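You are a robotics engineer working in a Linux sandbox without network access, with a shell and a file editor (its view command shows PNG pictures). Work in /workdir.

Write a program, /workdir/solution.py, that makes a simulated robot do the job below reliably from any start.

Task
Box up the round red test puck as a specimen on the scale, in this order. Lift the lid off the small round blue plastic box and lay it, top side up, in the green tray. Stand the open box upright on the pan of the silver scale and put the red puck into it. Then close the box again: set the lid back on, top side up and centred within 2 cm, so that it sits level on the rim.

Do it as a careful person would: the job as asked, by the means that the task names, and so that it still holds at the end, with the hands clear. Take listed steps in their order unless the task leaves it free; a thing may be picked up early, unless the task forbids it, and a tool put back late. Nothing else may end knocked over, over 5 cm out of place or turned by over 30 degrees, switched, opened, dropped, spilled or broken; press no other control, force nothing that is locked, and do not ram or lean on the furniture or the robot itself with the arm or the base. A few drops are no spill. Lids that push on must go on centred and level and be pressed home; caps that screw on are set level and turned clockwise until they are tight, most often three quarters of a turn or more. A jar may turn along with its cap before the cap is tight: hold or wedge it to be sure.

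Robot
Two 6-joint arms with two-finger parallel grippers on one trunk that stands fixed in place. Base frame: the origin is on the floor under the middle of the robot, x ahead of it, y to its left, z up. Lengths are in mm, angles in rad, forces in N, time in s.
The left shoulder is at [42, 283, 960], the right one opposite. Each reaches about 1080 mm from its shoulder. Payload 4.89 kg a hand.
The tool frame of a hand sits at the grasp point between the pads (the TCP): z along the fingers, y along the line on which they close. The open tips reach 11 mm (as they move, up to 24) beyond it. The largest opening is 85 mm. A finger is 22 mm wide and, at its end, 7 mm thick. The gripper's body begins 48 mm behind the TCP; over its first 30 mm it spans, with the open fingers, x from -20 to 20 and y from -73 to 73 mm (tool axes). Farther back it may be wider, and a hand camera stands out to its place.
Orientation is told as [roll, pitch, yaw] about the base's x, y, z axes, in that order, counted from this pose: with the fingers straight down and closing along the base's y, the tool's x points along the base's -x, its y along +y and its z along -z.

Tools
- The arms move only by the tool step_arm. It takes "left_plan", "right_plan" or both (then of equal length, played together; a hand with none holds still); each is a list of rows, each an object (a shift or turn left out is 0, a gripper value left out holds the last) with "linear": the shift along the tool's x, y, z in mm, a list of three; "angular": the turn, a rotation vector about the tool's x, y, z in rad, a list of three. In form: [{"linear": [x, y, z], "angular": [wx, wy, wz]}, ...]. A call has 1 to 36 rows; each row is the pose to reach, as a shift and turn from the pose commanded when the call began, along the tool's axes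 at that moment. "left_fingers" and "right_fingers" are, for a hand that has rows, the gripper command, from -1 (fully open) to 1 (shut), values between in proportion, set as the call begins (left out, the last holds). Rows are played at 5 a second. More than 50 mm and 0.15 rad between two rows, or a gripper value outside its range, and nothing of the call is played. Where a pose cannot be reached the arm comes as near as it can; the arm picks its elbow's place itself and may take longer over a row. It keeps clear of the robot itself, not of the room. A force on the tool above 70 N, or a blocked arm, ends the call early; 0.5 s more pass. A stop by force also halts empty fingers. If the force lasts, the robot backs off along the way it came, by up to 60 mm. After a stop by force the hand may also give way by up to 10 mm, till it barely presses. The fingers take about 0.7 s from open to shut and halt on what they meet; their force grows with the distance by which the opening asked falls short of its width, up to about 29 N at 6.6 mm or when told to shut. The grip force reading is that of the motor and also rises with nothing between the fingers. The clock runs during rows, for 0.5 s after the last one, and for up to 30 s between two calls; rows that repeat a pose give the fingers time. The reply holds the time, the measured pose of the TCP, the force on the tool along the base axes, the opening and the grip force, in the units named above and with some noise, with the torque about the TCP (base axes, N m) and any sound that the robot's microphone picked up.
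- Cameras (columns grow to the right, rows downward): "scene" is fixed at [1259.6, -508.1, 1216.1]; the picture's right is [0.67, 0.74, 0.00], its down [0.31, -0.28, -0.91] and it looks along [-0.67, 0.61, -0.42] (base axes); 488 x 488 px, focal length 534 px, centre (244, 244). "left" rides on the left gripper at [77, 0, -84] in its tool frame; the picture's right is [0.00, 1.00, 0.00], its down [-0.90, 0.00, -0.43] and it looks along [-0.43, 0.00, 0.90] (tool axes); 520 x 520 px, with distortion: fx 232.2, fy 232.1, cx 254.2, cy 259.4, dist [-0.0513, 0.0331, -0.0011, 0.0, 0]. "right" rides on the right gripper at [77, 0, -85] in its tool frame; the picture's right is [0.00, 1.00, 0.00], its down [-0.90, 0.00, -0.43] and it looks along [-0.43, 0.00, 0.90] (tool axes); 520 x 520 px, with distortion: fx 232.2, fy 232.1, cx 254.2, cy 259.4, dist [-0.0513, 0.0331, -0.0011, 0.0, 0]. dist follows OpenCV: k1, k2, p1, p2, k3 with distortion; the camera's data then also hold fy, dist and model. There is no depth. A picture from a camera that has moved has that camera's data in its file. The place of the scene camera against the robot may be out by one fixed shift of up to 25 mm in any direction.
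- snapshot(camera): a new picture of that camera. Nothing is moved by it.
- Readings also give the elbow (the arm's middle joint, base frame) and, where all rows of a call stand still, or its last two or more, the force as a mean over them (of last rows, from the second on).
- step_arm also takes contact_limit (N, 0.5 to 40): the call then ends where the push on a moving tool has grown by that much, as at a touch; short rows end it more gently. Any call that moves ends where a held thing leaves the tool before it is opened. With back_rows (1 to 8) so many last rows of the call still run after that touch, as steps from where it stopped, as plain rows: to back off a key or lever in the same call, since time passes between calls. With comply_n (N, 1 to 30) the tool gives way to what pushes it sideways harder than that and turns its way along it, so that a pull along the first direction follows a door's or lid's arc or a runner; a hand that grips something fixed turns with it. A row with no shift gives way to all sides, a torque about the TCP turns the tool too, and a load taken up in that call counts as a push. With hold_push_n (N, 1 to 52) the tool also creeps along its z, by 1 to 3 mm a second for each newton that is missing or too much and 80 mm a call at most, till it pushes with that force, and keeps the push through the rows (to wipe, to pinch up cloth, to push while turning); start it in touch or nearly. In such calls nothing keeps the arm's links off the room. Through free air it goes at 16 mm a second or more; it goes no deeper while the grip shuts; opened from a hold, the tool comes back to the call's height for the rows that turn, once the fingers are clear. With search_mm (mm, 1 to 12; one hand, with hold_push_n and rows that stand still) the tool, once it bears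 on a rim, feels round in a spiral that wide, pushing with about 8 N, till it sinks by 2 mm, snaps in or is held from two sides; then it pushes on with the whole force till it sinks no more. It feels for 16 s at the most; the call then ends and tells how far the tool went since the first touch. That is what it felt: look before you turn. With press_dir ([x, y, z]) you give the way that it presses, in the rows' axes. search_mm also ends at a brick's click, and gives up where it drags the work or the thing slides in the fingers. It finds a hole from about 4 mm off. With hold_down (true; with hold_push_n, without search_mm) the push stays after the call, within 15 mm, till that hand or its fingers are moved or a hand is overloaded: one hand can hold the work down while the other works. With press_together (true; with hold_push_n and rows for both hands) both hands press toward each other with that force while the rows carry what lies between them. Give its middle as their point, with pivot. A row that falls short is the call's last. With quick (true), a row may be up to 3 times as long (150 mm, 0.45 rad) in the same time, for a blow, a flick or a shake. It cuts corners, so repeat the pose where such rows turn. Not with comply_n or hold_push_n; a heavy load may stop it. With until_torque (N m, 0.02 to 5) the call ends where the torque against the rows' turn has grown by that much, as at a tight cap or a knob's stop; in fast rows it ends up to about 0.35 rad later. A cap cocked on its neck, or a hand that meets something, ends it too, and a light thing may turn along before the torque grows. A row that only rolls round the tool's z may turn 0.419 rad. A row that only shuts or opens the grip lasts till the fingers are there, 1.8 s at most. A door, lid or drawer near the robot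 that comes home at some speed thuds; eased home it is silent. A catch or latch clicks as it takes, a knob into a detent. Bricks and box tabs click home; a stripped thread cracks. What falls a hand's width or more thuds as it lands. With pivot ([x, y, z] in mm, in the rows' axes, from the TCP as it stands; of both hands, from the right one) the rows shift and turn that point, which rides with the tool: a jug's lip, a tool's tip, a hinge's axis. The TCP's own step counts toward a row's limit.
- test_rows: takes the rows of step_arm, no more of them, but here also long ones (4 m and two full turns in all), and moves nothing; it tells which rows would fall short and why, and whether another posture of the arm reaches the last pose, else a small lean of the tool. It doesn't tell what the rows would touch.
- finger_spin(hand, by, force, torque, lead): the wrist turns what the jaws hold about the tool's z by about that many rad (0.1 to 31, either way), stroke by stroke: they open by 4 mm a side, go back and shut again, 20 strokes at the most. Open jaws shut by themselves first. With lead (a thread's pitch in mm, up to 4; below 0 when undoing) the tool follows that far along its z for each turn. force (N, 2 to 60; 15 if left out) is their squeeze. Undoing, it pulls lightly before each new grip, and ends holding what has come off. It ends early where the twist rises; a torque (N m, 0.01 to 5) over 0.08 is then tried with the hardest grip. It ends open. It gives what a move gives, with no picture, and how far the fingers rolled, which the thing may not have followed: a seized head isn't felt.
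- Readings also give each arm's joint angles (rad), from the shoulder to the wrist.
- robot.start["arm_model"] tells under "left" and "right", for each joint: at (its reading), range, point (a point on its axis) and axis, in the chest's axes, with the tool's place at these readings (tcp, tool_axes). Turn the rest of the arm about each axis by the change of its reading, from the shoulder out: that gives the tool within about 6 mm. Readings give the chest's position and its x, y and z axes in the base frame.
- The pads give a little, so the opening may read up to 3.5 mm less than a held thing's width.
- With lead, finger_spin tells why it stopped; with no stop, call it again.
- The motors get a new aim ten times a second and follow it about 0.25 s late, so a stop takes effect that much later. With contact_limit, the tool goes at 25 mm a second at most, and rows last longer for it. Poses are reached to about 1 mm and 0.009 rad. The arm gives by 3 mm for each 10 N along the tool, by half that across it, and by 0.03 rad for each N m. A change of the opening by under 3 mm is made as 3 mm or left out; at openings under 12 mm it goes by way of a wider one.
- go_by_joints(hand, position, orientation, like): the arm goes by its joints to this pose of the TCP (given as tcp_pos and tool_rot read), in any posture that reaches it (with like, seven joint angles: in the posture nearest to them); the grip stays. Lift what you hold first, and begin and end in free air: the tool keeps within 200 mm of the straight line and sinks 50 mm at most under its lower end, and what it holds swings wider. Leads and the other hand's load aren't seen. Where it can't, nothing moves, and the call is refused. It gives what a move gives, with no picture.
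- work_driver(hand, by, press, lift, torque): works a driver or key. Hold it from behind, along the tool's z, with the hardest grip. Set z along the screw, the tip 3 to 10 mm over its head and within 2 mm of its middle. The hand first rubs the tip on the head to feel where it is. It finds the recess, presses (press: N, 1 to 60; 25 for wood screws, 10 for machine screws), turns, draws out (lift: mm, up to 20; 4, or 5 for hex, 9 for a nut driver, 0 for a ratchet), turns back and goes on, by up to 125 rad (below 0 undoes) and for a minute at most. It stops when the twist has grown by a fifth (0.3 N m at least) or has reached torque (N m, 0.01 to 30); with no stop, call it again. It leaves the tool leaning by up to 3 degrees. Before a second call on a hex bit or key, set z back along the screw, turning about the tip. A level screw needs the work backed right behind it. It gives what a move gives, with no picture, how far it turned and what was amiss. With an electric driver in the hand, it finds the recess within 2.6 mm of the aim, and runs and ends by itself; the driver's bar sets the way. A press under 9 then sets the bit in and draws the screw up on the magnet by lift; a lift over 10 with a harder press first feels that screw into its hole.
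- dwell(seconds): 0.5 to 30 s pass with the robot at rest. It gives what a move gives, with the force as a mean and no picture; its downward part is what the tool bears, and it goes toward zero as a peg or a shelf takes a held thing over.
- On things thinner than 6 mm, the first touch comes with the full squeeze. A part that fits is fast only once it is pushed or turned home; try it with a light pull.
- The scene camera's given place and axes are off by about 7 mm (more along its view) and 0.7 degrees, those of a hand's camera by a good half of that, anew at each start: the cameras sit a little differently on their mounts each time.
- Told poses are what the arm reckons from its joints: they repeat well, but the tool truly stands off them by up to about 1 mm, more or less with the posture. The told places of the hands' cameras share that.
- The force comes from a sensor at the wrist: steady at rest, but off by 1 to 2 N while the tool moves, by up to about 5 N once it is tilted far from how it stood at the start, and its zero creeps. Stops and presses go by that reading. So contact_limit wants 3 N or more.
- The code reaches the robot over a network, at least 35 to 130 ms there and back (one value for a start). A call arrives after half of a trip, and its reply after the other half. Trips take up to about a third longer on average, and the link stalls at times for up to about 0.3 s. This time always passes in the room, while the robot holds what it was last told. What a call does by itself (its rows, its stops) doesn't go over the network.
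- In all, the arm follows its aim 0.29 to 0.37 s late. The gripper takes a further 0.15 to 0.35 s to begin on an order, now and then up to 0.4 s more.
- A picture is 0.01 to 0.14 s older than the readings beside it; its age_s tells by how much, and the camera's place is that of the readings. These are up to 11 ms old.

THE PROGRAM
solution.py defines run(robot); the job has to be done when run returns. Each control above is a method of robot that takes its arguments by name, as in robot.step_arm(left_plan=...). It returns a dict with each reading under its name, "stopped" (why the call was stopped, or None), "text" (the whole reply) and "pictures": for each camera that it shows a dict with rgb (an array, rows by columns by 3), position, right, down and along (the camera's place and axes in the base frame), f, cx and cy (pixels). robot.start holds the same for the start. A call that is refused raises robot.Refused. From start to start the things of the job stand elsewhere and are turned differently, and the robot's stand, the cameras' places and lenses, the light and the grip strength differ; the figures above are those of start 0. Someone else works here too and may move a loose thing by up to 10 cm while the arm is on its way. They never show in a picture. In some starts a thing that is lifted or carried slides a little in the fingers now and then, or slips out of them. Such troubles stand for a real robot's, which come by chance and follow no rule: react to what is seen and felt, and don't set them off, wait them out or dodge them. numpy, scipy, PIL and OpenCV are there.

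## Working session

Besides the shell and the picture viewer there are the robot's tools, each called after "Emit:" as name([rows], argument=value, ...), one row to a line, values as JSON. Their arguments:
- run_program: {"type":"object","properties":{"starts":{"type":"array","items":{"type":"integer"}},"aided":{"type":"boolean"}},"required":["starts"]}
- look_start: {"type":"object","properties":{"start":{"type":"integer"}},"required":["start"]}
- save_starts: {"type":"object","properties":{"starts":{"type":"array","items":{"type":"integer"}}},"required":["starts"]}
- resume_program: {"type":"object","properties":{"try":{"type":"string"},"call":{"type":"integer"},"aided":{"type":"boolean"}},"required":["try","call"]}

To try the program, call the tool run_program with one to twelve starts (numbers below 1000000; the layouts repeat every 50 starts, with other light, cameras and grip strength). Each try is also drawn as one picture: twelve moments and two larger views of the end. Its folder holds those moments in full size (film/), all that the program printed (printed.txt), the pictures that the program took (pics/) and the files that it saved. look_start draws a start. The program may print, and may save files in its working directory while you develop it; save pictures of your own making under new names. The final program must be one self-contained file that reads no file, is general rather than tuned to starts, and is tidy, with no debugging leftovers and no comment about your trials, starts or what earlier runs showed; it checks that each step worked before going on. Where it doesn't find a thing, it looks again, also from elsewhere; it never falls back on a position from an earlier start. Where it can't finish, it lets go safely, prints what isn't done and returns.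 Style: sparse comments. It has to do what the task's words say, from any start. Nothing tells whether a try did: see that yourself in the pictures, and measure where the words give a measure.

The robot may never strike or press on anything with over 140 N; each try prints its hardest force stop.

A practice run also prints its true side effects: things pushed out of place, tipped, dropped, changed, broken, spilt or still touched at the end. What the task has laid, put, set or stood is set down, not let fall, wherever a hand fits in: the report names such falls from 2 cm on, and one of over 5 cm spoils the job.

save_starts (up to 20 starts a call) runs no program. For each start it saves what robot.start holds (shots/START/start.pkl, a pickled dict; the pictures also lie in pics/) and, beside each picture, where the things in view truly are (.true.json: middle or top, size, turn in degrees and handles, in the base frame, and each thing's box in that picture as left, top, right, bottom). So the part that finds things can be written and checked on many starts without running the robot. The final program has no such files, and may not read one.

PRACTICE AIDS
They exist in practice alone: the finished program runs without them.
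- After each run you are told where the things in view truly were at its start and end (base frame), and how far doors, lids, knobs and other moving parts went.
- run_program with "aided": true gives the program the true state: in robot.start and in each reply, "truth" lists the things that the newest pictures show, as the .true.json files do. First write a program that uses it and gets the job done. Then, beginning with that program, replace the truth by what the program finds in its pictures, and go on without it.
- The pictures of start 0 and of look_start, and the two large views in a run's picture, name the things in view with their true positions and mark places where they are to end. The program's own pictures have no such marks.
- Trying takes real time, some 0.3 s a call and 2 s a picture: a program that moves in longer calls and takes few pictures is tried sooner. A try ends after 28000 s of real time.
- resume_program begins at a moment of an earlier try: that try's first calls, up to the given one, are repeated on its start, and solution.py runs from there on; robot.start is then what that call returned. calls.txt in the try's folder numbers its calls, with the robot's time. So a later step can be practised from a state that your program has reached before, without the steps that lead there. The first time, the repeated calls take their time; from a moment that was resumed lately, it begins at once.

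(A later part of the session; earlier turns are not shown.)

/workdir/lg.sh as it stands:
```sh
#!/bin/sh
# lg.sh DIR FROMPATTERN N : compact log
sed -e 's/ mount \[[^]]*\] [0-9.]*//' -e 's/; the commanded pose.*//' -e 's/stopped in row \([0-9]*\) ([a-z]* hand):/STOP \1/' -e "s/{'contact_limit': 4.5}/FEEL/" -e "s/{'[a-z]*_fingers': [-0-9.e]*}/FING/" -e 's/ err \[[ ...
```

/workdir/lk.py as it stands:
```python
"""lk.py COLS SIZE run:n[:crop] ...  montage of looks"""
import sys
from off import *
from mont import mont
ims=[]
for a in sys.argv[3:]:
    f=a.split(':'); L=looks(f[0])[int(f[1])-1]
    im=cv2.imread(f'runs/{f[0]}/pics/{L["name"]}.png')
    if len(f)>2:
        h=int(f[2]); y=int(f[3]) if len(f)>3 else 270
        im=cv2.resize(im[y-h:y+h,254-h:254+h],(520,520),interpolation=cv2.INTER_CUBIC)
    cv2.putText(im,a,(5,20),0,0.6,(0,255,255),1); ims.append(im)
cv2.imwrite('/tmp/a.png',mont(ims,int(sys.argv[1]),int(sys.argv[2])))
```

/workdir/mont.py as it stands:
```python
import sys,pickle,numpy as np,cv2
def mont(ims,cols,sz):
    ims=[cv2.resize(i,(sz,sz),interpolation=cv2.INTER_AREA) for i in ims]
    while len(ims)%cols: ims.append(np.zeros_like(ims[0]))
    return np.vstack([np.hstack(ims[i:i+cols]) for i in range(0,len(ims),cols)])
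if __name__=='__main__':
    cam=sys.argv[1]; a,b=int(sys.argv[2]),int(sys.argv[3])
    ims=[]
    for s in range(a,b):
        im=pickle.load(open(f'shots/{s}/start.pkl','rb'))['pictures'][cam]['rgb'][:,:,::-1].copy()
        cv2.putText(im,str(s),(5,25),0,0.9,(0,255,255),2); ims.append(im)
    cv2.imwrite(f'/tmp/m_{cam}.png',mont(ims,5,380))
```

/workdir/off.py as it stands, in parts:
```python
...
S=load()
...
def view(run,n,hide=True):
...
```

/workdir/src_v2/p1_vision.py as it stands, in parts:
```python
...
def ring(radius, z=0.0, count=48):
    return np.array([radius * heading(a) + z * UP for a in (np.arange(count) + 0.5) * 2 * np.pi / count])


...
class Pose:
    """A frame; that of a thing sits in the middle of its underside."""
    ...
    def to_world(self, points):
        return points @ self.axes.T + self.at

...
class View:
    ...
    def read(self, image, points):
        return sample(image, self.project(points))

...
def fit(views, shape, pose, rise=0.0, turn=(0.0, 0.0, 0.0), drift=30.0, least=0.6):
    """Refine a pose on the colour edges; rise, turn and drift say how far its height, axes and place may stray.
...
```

View /tmp/a.png

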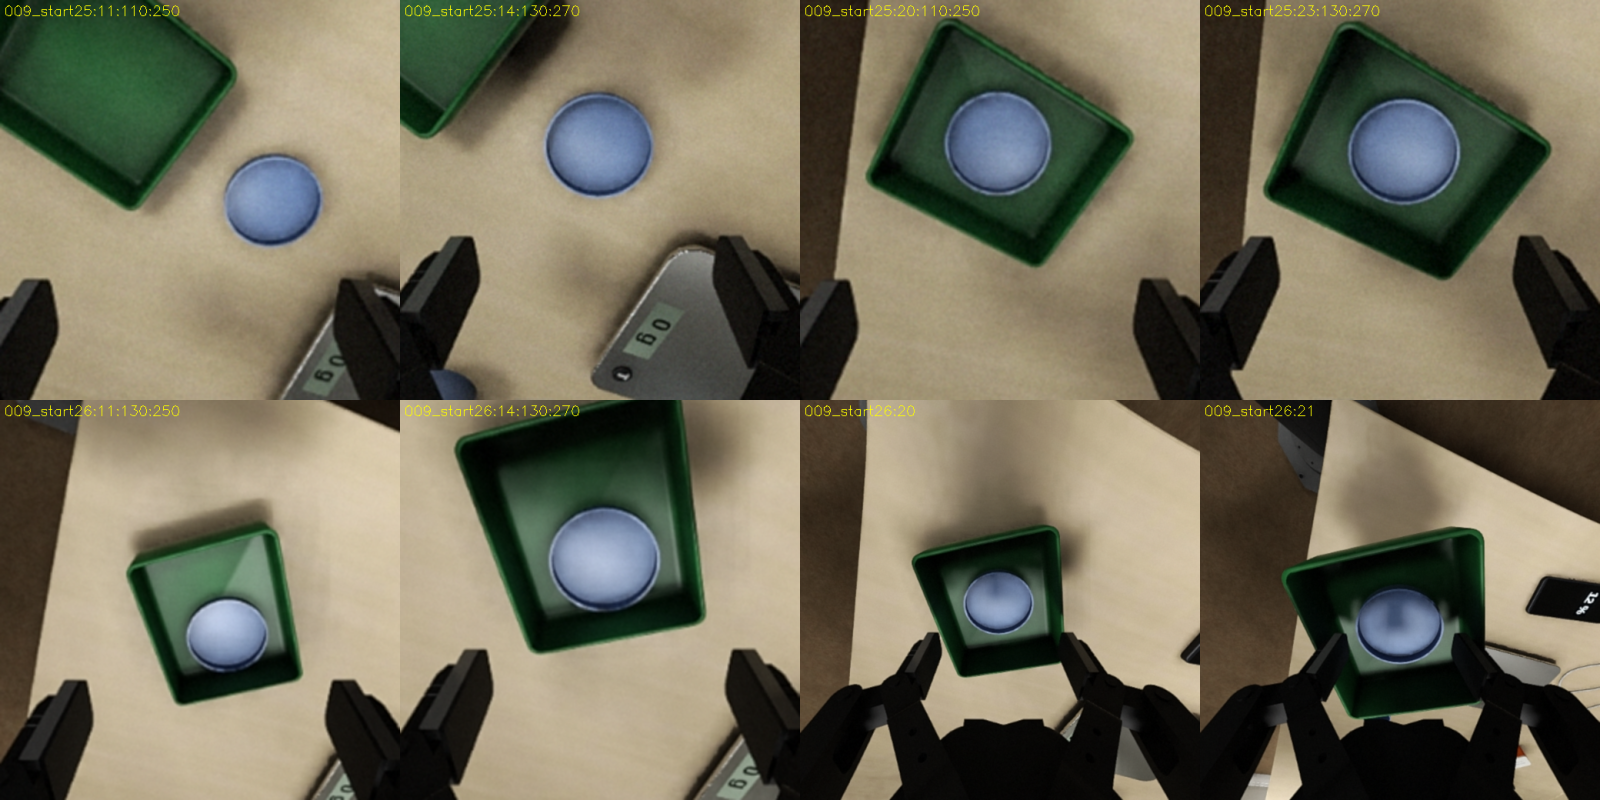

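```bash
cd /workdir; ./lg.sh 009_start27 "HARNESS" 400 | grep -v "FING\|^ look [0-9]* [a-z]* $\|fit pick\|fit line\|seen tray\|seen scale" | sed 's/ gap.*F \[[^]]*\]//' | cut -c1-120 | head -150
```

```text
HARNESS drops lid at tray 26 16
!! transfer harness drop
>> transfer lid in the tray
 r t39.3 -> [427.9 -64.5 950.7] yaw 0.51 lean -0.00 
 r t41.1 -> [398.9 -51.3 950.3] yaw 0.56 lean -0.00 
 seen lid [400.6 -50. 762.3] tilt 0.00 s 0.89
>> examine right lid
 r t44.6 -> [401.2 -50.2 890.5] yaw -0.65 lean 0.00 
 r t50.1 -> [400.6 -50.1 890.8] yaw 1.76 lean 0.00 
 r t53.3 -> [400.7 -49.7 889.6] yaw 0.56 lean 0.00 
 tumbled lid [399.5 -51.1 765.8] tilt 0.09 s 0.85 [0.04 0.08 1. ]
 fit examine lid [400.3 -50.6 762.3] tilt 0.00 s 0.71
 examined lid [399.5 -51.1 765.8] tilt 0.09 s 0.85 axis [0.04 0.08 1. ] unsure
 TRUTH [400.0, -52.0, 769.0] est [399.7 -50.7 770.8]
 route right twist -2.58 lean -0.07 on the table clear -17.6 pan [0.7 0.8 0. ]
>> drag right lid 
 r t56.2 -> [399.4 -50.4 870.3] yaw 0.55 lean 0.00 
 r t63.8 -> [399.7 -50.5 798. ] yaw 0.55 lean -0.00 FEEL STOP 27 touch
 r t67.0 -> [427.5 -63.1 797.9] yaw 0.56 lean 0.01 {'hold_push_n': 3.0} 
 r t68.5 -> [427.3 -63.2 844.8] yaw 0.56 lean 0.01 
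>> transfer lid in the tray
 r t72.1 -> [427.5 -63.7 950.9] yaw 0.50 lean 0.00 
 r t73.8 -> [427.3 -62.9 949.7] yaw 0.50 lean 0.00 
 seen lid [423.4 -59.4 762.3] tilt 0.00 s 1.00
>> examine right lid
 r t77.2 -> [424.1 -59.4 890.1] yaw -0.69 lean 0.00 
 r t82.7 -> [423.5 -59.3 890.5] yaw 1.72 lean 0.00 
 r t86.1 -> [422.8 -59.4 889.9] yaw 0.52 lean 0.01 
 tumbled lid [422.5 -60.4 766. ] tilt 0.09 s 0.94 [0.04 0.08 1. ]
 fit examine lid [423.3 -59.8 762.3] tilt 0.00 s 0.77
 examined lid [422.5 -60.4 766. ] tilt 0.09 s 0.94 axis [0.04 0.08 1. ] unsure
 TRUTH [423.0, -61.0, 769.0] est [422.7 -60. 771. ]
 route right twist 0.59 lean 0.07 on the table clear 1.1 pan [0.7 0.8 0. ]
>> pick right lid 
 r t89.3 -> [422. -60.6 840.5] yaw 1.10 lean 0.07 
 r t92.3 -> [423.2 -60.8 831.9] yaw 1.10 lean 0.07 
 r t95.2 -> [422.2 -60.5 782.4] yaw 1.10 lean 0.07 FEEL 
 r t99.6 -> [421.7 -60.6 837.9] yaw 1.10 lean 0.07 
 look 22 right grip [ 1.6 0.1 18.4] lean 0.071 s 0.96
>> set_aside right 
>> put right on the table
 r t103.5 -> [351.7 112.6 837.5] yaw 2.31 lean 0.08 
 look 23 right grip [ 1.6 0.1 18.4] lean 0.071 s 0.96
 sight on the table [442.5 199.6 760.3] tilt 0.00 s 0.00
 r t106.3 -> [397.5 203.1 836.4] yaw 3.07 lean 0.07 
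 look 24 right grip [ 1.6 0.1 18.4] lean 0.071 s 0.96
 sight on the table [462.5 179.6 760.3] tilt 0.00 s 0.00
 r t108.9 -> [426.8 208.1 836.7] yaw 2.47 lean 0.07 
 look 25 right grip [ 1.6 0.1 18.4] lean 0.071 s 0.96
 sight on the table [422.5 99.6 760.3] tilt 0.00 s 0.00
 r t111.7 -> [415.7 144.4 837. ] yaw 1.73 lean 0.08 
 look 26 right grip [ 1.6 0.1 18.4] lean 0.071 s 0.96
 sight on the table [462.5 99.6 760.3] tilt 0.00 s 0.00
 r t113.5 -> [457.3 144.5 836. ] yaw 1.68 lean 0.07 
 look 27 right grip [ 1.6 0.1 18.4] lean 0.071 s 0.96
 sight on the table [482.5 79.6 760.3] tilt 0.00 s 0.00
!! put can't line the lid up on the table
!! set_aside can't line the lid up on the table
!! transfer can't line the lid up on the table
>> set_aside right 
>> put right on the table
 r t116.7 -> [437.3 185.4 837.2] yaw 2.02 lean 0.07 
 look 28 right grip [ 1.6 0.1 18.4] lean 0.071 s 0.96
 sight on the table [457. 124.6 760.3] tilt 0.00 s 0.00
 r t118.5 -> [457.7 124.8 836.7] yaw 2.02 lean 0.06 
 look 29 right grip [ 1.6 0.1 18.4] lean 0.071 s 0.96
 r t119.8 -> [456.4 124.7 836.7] yaw 2.02 lean 0.07 
 r t122.9 -> [456.7 125.5 784.7] yaw 2.02 lean 0.07 FEEL 
 r t124.9 -> [457.3 125.1 778.9] yaw 2.02 lean 0.08 FEEL STOP 7 touch
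 r t128.1 -> [456.3 125.1 823.9] yaw 2.02 lean 0.07 
 r t129.6 -> [457.3 124.7 845.5] yaw 2.02 lean 0.07 
>> transfer lid in the tray
 r t131.1 -> [456.6 124.9 890. ] yaw 2.02 lean 0.07 
 r t134.8 -> [428.3 -64.6 949.7] yaw 0.51 lean -0.00 
 route right twist 0.00 lean -0.00 in the tray clear 9.0 pan [0.7 0.8 0. ]
 r t138.8 -> [456.8 125.8 950.8] yaw 0.74 lean -0.01 
 seen lid [457.4 126.5 760.3] tilt 0.00 s 1.00
 route right twist 0.00 lean -0.00 in the tray clear 9.0 pan [0.7 0.8 0. ]
>> pick right lid 
 r t142.8 -> [458.3 126.7 836.4] yaw 0.75 lean 0.01 
 r t144.5 -> [457.2 125.8 832.4] yaw 0.74 lean -0.01 
 r t147.6 -> [458.2 126.2 778.5] yaw 0.75 lean 0.01 FEEL 
 r t151.8 -> [458.1 126.3 837.2] yaw 0.75 lean 0.01 
 look 34 right grip [ 1.4 0. 18.4] lean 0.005 s 0.98
>> put right in the tray
 r t154.8 -> [473.7 -66.5 836.7] yaw -0.05 lean 0.01 
 look 35 right grip [ 1.4 0. 18.4] lean 0.005 s 0.98
 fit sight tray [427.3 -65. 760.4] tilt 0.00 s 1.00
 sight in the tray [427.3 -65. 760.4] tilt 0.00 s 1.00
 r t156.5 -> [427.9 -64.9 836.3] yaw -0.06 lean 0.01 
 look 36 right grip [ 1.4 0. 18.4] lean 0.005 s 0.98
 r t157.8 -> [429.2 -65.1 836.4] yaw -0.05 lean 0.01 
 r t160.9 -> [428.1 -64.8 785.7] yaw -0.06 lean -0.00 FEEL 
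 r t162.6 -> [428.1 -64.6 782.8] yaw -0.05 lean 0.01 FEEL STOP 5 touch
 r t165.8 -> [427.8 -64.7 828.1] yaw -0.05 lean 0.01 
>> check right lid in the tray
 r t168.5 -> [428.2 -64.5 844.8] yaw -0.05 lean 0.01 
 r t170.6 -> [427.8 -66.3 950.3] yaw 0.50 lean 0.00 
 seen lid [427.5 -63.1 762.3] tilt 0.00 s 1.00
>> transfer box on the pan
 r t173.8 -> [697.5 186.3 949.8] yaw 0.61 lean -0.01 
 route right twist -0.14 lean 0.07 on the pan clear 40.0 pan [1.1 1.2 0. ]
 r t177.5 -> [685.2 -91.5 949.4] yaw 0.29 lean 0.01 
 seen box [686.3 -90.4 760.3] tilt 0.00 s 0.99
 route right twist 0.00 lean 0.07 on the pan clear 40.0 pan [1.1 1.2 0. ]
>> pick right box 
 r t180.2 -> [685.9 -90.2 845. ] yaw 0.29 lean 0.07 
 r t181.9 -> [685.9 -91.8 832.2] yaw 0.29 lean 0.08 
 r t184.8 -> [685.4 -92. 786.8] yaw 0.29 lean 0.07 FEEL 
 r t189.0 -> [685.4 -91.8 845.4] yaw 0.29 lean 0.07 
 look 42 right grip [ 1.3 0. 26.7] lean 0.070 s 1.00
 r t192.3 -> [770.2 127.5 844. ] yaw 0.50 lean 0.07 
HARNESS drops box at scale 0 -88
!! transfer harness drop
>> transfer box on the pan
 r t196.9 -> [704.5 186.5 950. ] yaw 0.61 lean 0.00 
 r t198.9 -> [761.2 122.1 950.5] yaw 0.51 lean -0.00 
 seen box None
 glimpsed box [794. 102.2 781.8] tilt 1.20 s 0.00
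>> examine right box
 r t202.7 -> [794. 101.9 890.4] yaw -0.73 lean -0.00 
 r t208.1 -> [794.4 102.3 890.5] yaw 1.67 lean 0.00 
 r t211.6 -> [794.1 102.3 890. ] yaw 0.47 lean 0.00 
 tumbled box [787.6 106.7 793.2] tilt 1.57 s 0.96 [ 0.64 -0.77 0. ]
 fit examine box [799.5 97.7 760.3] tilt 0.00 s 0.24
 examined box [787.6 106.7 793.2] tilt 1.57 s 0.96 axis [ 0.64 -0.77 0. ] unsure
 TRUTH [797.0, 95.0, 792.0] est [797.2 95.1 793.2]
 route right twist -1.33 lean -0.14 on the table clear 47.3 pan [1.5 1.6 0. ]
>> pick right box 
 r t216.2 -> [793.9 91.3 889.9] yaw -0.88 lean -0.14 
 r t217.7 -> [797.3 94.4 862.1] yaw -0.88 lean -0.14 
 r t219.4 -> [799.1 93.6 832.1] yaw -0.88 lean -0.14 
 r t221.5 -> [798.8 94.6 803.4] yaw -0.87 lean -0.14 FEEL 
 r t225.7 -> [798.3 94.8 860.4] yaw -0.87 lean -0.14 
 look 50 right grip [14.7 0. 13. ] lean 1.433 s 0.94
>> set_aside right 
>> put right on the table
 r t229.1 -> [865.4 24.7 861.1] yaw -0.05 lean 0.63 
 look 51 right grip [14.7 0. 13. ] lean 1.433 s 0.94
 sight on the table [ 907.6 -113.3 760.3] tilt 0.00 s 0.00
 r t231.7 -> [ 943.3 -100.1 860.1] yaw 0.34 lean 0.63 
 look 52 right grip [14.7 0. 13. ] lean 1.433 s 0.94
 sight on the table None
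 r t234.4 -> [ 893.3 -116.8 950.9] yaw 0.20 lean -0.01 
 look 53 right grip [14.7 0. 13. ] lean 1.433 s 0.94
 sight on the table [ 907.6 -133.3 760.3] tilt 0.00 s 0.00
 r t237.0 -> [ 945.7 -126.2 860.9] yaw 0.18 lean 0.63 
 look 54 right grip [14.7 0. 13. ] lean 1.433 s 0.94
 sight on the table None
 r t239.6 -> [ 897.8 -134. 950.2] yaw 0.18 lean 0.00 
```

```bash
cd /workdir; ./lg.sh 009_start28 "HARNESS" 900 | grep -v "FING\|fit pick\|fit line\|seen tray\|seen scale\|^ [lr] t.*[0-9]\] $\|fit examine\|^>> exam\|!! transfer\|^ look [0-9]* [a-z]* $" | sed 's/ gap.*F \[[^]]*\]//' | cut -c1-120 | head -60;  echo ...;  ./lg.sh 009_start28 "can't line" 200 | grep -v "FING\|fit pick\|fit line\|seen tray\|seen scale\|^ [lr] t.*[0-9]\] $\|^>> exam\|!! transfer" | sed 's/ gap.*F \[[^]]*\]//' | cut -c1-120 | sed -n 12,60p
```

```text
HARNESS drops lid at box 45 0
>> transfer lid in the tray
 seen lid None
 glimpsed lid [802.5 -95.5 776.9] tilt 1.57 s 0.00
 tumbled lid [798.3 -96.1 776.7] tilt 0.55 s 1.00 [ 0.52 -0.05 0.85]
 examined lid [798.3 -96.1 776.7] tilt 0.55 s 1.00 axis [ 0.52 -0.05 0.85] unsure
 TRUTH [801.0, -96.0, 782.0] est [800.9 -96.3 781. ]
 route right twist -0.34 lean -0.35 on the table clear 20.6 pan [0.7 0.8 0. ]
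>> pick right lid 
 r t62.1 -> [804.3 -97.1 788.9] yaw -0.10 lean -0.35 FEEL 
 look 17 right grip [ 1.2 0. 13.7] lean 0.194 s 1.00
>> set_aside right 
>> put right on the table
 look 18 right grip [ 1.2 0. 13.7] lean 0.194 s 1.00
 sight on the table [878.3 -76.1 759.9] tilt 0.00 s 0.00
 look 19 right grip [ 1.2 0. 13.7] lean 0.194 s 1.00
 r t75.4 -> [877.2 -75.7 783. ] yaw -0.20 lean 0.20 FEEL 
 r t77.5 -> [877.2 -75.8 778. ] yaw -0.20 lean 0.19 FEEL STOP 7 touch
>> check right lid on the table
>> transfer lid in the tray
 route right twist -0.70 lean -0.00 in the tray clear 9.0 pan [0.7 0.8 0. ]
 seen lid [877.7 -76.4 759.9] tilt 0.00 s 1.00
 route right twist 0.00 lean -0.00 in the tray clear 9.0 pan [0.7 0.8 0. ]
>> pick right lid 
 r t99.2 -> [878.2 -75.5 777.8] yaw 0.25 lean 0.00 FEEL 
 look 24 right grip [ 0.1 0. 18.2] lean 0.002 s 1.00
>> put right in the tray
 look 25 right grip [ 0.1 0. 18.2] lean 0.002 s 1.00
 fit sight tray [ 591. -144.5 760.2] tilt 0.00 s 1.00
 sight in the tray [ 591. -144.5 760.2] tilt 0.00 s 1.00
 look 26 right grip [ 0.1 0. 18.2] lean 0.002 s 1.00
 r t113.6 -> [ 591.1 -144.3 785.3] yaw 0.81 lean 0.00 FEEL 
 r t115.3 -> [ 591.2 -144.4 782.2] yaw 0.81 lean 0.00 FEEL STOP 4 touch
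>> check right lid in the tray
 seen lid [ 591.4 -145.5 761.9] tilt 0.00 s 1.00
>> transfer box on the pan
 route left twist 0.28 lean -0.00 on the pan clear 40.0 pan [1.1 1.2 0. ]
 seen box [755.8 -92. 759.9] tilt 0.00 s 0.99
 route left twist 0.00 lean -0.00 on the pan clear 40.0 pan [1.1 1.2 0. ]
>> pick left box 
 l t143.5 -> [756.7 -91.9 785.3] yaw -0.48 lean -0.00 FEEL 
 look 32 left grip [-1.1 0. 25.4] lean -0.002 s 0.87
HARNESS drops box at tray 45 0
>> transfer lid in the tray
 route left twist 0.00 lean -0.00 in the tray clear -2.9 pan [1.1 1.2 0. ]
 seen lid [ 590.8 -143.8 761.9] tilt 0.00 s 0.82
 route left twist -0.14 lean -0.00 in the tray clear -5.3 pan [1.1 1.2 0. ]
>> pick left lid 
 l t169.8 -> [ 592.6 -145.7 789. ] yaw -0.78 lean 0.00 FEEL STOP 11 touch
!! pick the fingers met something on the way to the lid
>> transfer lid in the tray
 seen lid [ 589.2 -145.9 761.9] tilt 0.00 s 0.90
 tumbled lid [ 589.5 -145.9 766.3] tilt 0.10 s 0.98 [0.08 0.06 0.99]
 examined lid [ 589.5 -145.9 766.3] tilt 0.10 s 0.98 axis [0.08 0.06 0.99] unsure
 TRUTH [590.0, -146.0, 769.0] est [ 589.9 -145.5 771.3]
 route left twist -1.82 lean 0.07 on the table clear -22.6 pan [1.1 1.2 0. ]
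>> pick left lid 
 l t201.7 -> [ 589.4 -146.4 789.7] yaw -2.46 lean 0.07 FEEL STOP 11 touch
!! pick the fingers met something on the way to the lid
>> transfer lid in the tray
...
 look 107 left 
 seen box None
>> search box
 look 108 left 
 seen box None
 glimpsed box [1044.1 17.6 776.4] tilt 0.80 s 0.00
 look 109 left 
 seen box None
 glimpsed box [1101.5 56. 776.4] tilt 0.80 s 0.00
 look 110 left 
 look 111 left 
 look 112 left 
 tumbled box [1113.4 32.3 774.3] tilt 1.94 s 0.00 [ 0.81 0.47 -0.36]
 fit examine box [1125.5 39.3 759.9] tilt 0.00 s 0.00
!! examine can't make out how the box lies
 TRUTH [506.0, 318.0, 775.0] est [1101.5 45.3 786.9]
>> transfer box on the pan
 look 113 left 
 look 114 left 
 seen box None
 glimpsed box [1099. 33.6 786.9] tilt 1.57 s 0.00
 look 115 left 
 look 116 left 
 look 117 left 
 tumbled box [1122. 28.7 779.3] tilt 2.34 s 0.00 [ 0.42 0.58 -0.7 ]
 fit examine box [1128.3 37.4 759.9] tilt 0.00 s 0.00
!! examine can't make out how the box lies
 TRUTH [506.0, 318.0, 775.0] est [1110.3 43.4 786.9]
>> transfer box on the pan
 look 118 left 
 look 119 left 
 seen box None
 glimpsed box [1093.2 35.7 786.9] tilt 1.57 s 0.00
 look 120 left 
 look 121 left 
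 look 122 left 
 tumbled box [1099.2 49.3 780.9] tilt 1.57 s 0.00 [ 0.76 -0.65 -0. ]
 fit examine box [1110.5 39.5 759.9] tilt 0.00 s 0.00
!! examine can't make out how the box lies
 TRUTH [506.0, 318.0, 775.0] est [1104.5 45.5 786.9]
>> transfer box on the pan
 look 123 left 
 look 124 left 
 seen box None
 glimpsed box [1108.4 34.9 776.4] tilt 0.80 s 0.00
 look 125 left 
 look 126 left 
 look 127 left 
 tumbled box [1115. 49.4 768.9] tilt 1.57 s 0.00 [ 0.76 -0.65 -0. ]
```

```bash
cd /workdir; python3 lk.py 4 400 009_start28:34:130:250 009_start28:37:150:270 009_start28:90:150:270 009_start28:96:150:270 009_start28:100 009_start28:104 009_start28:108 009_start28:112; grep -n "look 9[0-9]\|look 10[0-7]\|>> put\|>> pick\|!! p\|TRUTH" runs/009_start28/log.txt | sed -n '30,75p' | cut -c1-110 | sed 's/mount.*\] [0-9.]*//' | tail -32
```

```text
462:  look 93 left  
464:  look 94 left  
468:  TRUTH [585.0, -148.0, 769.0] est [ 585.  -147.9  771.1]
470:>> pick left lid 
473:  look 95 left  
478:  look 96 left  
482:  look 97 left lean -0.445 s 0.74
484:>> put left on the table
486:  look 98 left lean -0.445 s 0.74
489:  look 99 left lean -0.445 s 0.74
492:  look 100 left lean -0.445 s 0.74
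495:  look 101 left lean -0.445 s 0.74
498:  look 102 left lean -0.445 s 0.74
501:  look 103 left lean -0.445 s 0.74
504:  look 104 left lean -0.538 s 0.99
510:>> put left on the table
512:  look 105 left lean -0.538 s 0.99
520:  look 106 left  
523:  look 107 left  
544:  TRUTH [506.0, 318.0, 775.0] est [1101.5   45.3  786.9]
564:  TRUTH [506.0, 318.0, 775.0] est [1110.3   43.4  786.9]
584:  TRUTH [506.0, 318.0, 775.0] est [1104.5   45.5  786.9]
604:  TRUTH [506.0, 318.0, 775.0] est [1108.4   45.6  786.9]
624:  TRUTH [506.0, 318.0, 775.0] est [1107.6   45.3  786.9]
644:  TRUTH [506.0, 318.0, 775.0] est [1105.4   45.4  786.9]
664:  TRUTH [506.0, 318.0, 775.0] est [1107.5   46.4  786.9]
684:  TRUTH [506.0, 318.0, 775.0] est [1105.    44.9  786.9]
```

View /tmp/a.png

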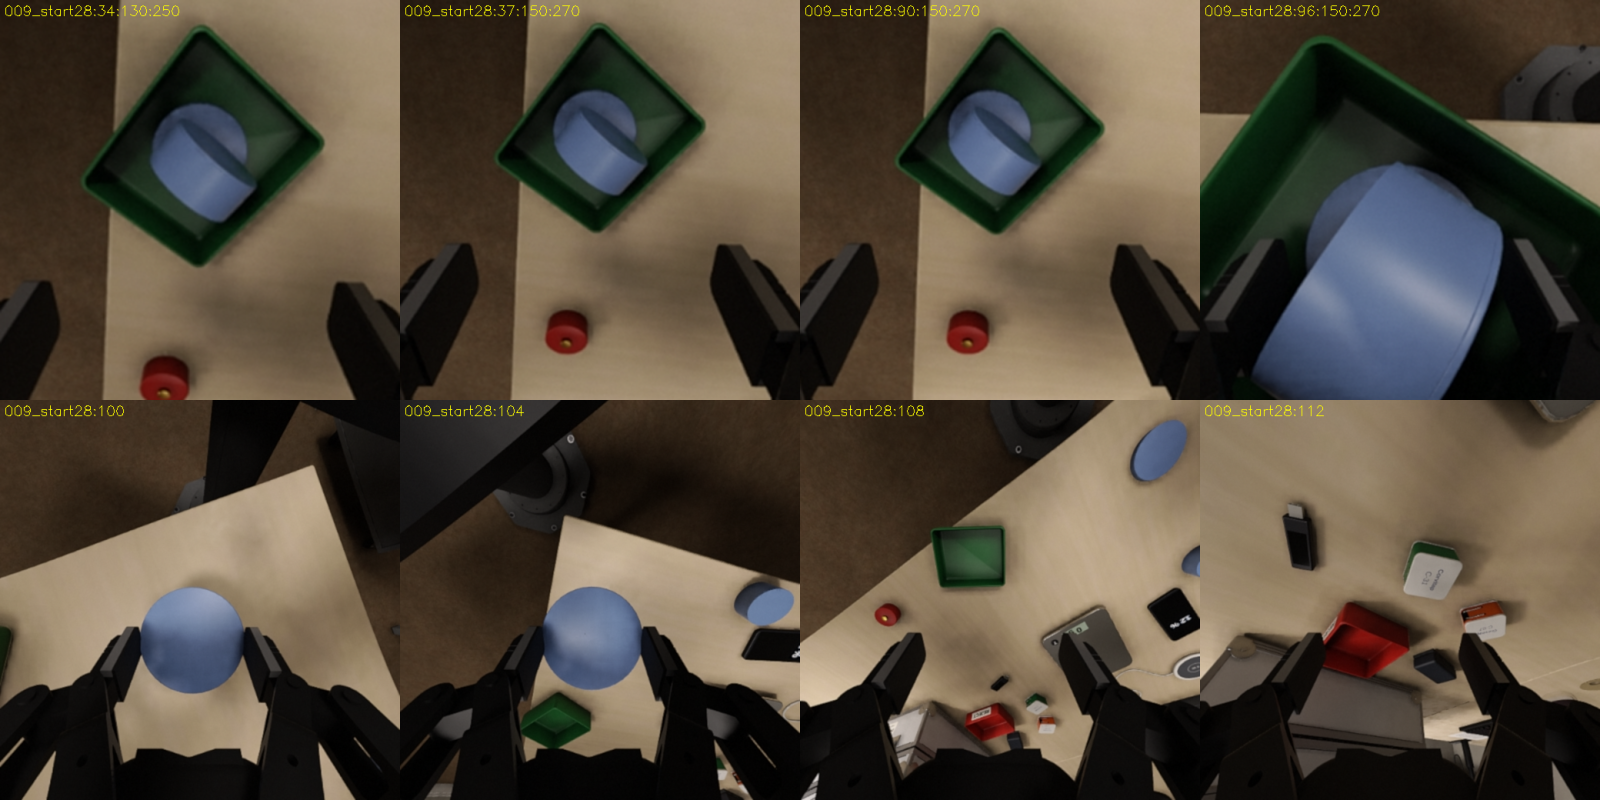

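```bash
cd /workdir; cat > t15.py <<'EOF'
from off import *
import collections
def records(run):
    n=0
    for line in open(f'runs/{run}/log.txt'):
        m=re.match(r'\s+look (\d+)',line)
        if m: n=int(m[1])
        m=re.match(r'\s+(seen|fit pick|examined) (lid|box) \[(.*?)\] tilt (\S+) s (\S+)',line)
        if m and float(m[4])<0.12:
            for k in ([n-2,n-1,n] if m[1]=='examined' else [n]): yield m[1],m[2],k,np.array(m[3].split(),float)
def stat(v,shape,pose):
    rings=np.array([pose.to_world(S.ring(shape.radius-i,shape.height)) for i in np.arange(1.8,12,1.4)])
    sh=v.read(np.log(v.rgb[...,2]+10),rings)[:,(v.read(v.clear,rings)>0.99).all(axis=0)]
    if not sh.size: return None
    d=np.abs(sh[3:]-sh[:-3]).max(axis=0)
    return np.percentile(d,[50,75,85])
out=collections.defaultdict(list)
runs=sorted(os.path.basename(d) for d in glob.glob('runs/00[789]_*'))
for run in runs:
    seen=set()
    for kind,name,n,at in records(run):
        if (name,n) in seen or n<3: continue
        if run=='009_start25' and n>60 or run=='009_start28' and n>32 or run=='009_start26' and n>20: continue
        seen.add((name,n))
        try: v,*_=view(run,n)
        except Exception as e: continue
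        shape=S.LID if name=='lid' else S.BOX
        p=S.fit([v],shape,S.Pose(at),3)
        dist=np.linalg.norm(p.at-v.camera.at)
        if p.score<0.6 or dist>400: continue
        inv=name=='lid' and run in('009_start25','009_start26') and n>10
        st=stat(v,shape,p)
        if st is not None: out[(name,inv,'far' if dist>240 else 'mid' if dist>190 else 'near')].append((*st,run,n))
for k in sorted(out):
    a=np.array([r[:3] for r in out[k]])
    print(k,len(a),' | '.join('p%d: %.2f %.2f %.2f'%(q,*np.percentile(a[:,i],[0,50,100])) for i,q in enumerate((50,75,85))), max(out[k],key=lambda r:r[1])[3:], min(out[k],key=lambda r:r[1])[3:])
EOF
time python3 t15.py
```

```text
('box', False, 'far') 82 p50: 0.32 0.47 1.25 | p75: 0.46 0.96 1.73 | p85: 0.47 1.05 1.83 ('007_start16', 34) ('007_start15', 19)
('box', False, 'mid') 14 p50: 0.32 0.46 0.57 | p75: 0.44 0.88 1.06 | p85: 0.72 1.09 1.25 ('009_start27', 66) ('007_start12', 15)
('box', False, 'near') 65 p50: 0.16 0.41 0.73 | p75: 0.37 0.64 1.11 | p85: 0.51 0.83 1.48 ('008_start20', 23) ('007_start10', 96)
('lid', False, 'far') 68 p50: 0.04 0.11 0.20 | p75: 0.07 0.15 0.25 | p85: 0.07 0.17 0.51 ('009_start27', 11) ('007_start10', 6)
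('lid', False, 'mid') 26 p50: 0.02 0.06 0.17 | p75: 0.04 0.09 0.44 | p85: 0.04 0.11 0.65 ('009_start27', 12) ('007_start12', 56)
('lid', False, 'near') 90 p50: 0.02 0.07 0.17 | p75: 0.04 0.11 0.27 | p85: 0.05 0.13 0.40 ('007_start16', 37) ('007_start13', 7)
('lid', True, 'far') 1 p50: 0.14 0.14 0.14 | p75: 0.37 0.37 0.37 | p85: 0.40 0.40 0.40 ('009_start25', 11) ('009_start25', 11)
('lid', True, 'mid') 27 p50: 0.25 0.31 0.46 | p75: 0.38 0.49 0.67 | p85: 0.44 0.52 0.75 ('009_start26', 12) ('009_start25', 36)
('lid', True, 'near') 9 p50: 0.43 0.50 0.73 | p75: 0.58 0.80 0.89 | p85: 0.63 0.84 0.97 ('009_start25', 58) ('009_start25', 43)
real	0m36.961s
user	0m36.015s
sys	0m0.708s
```

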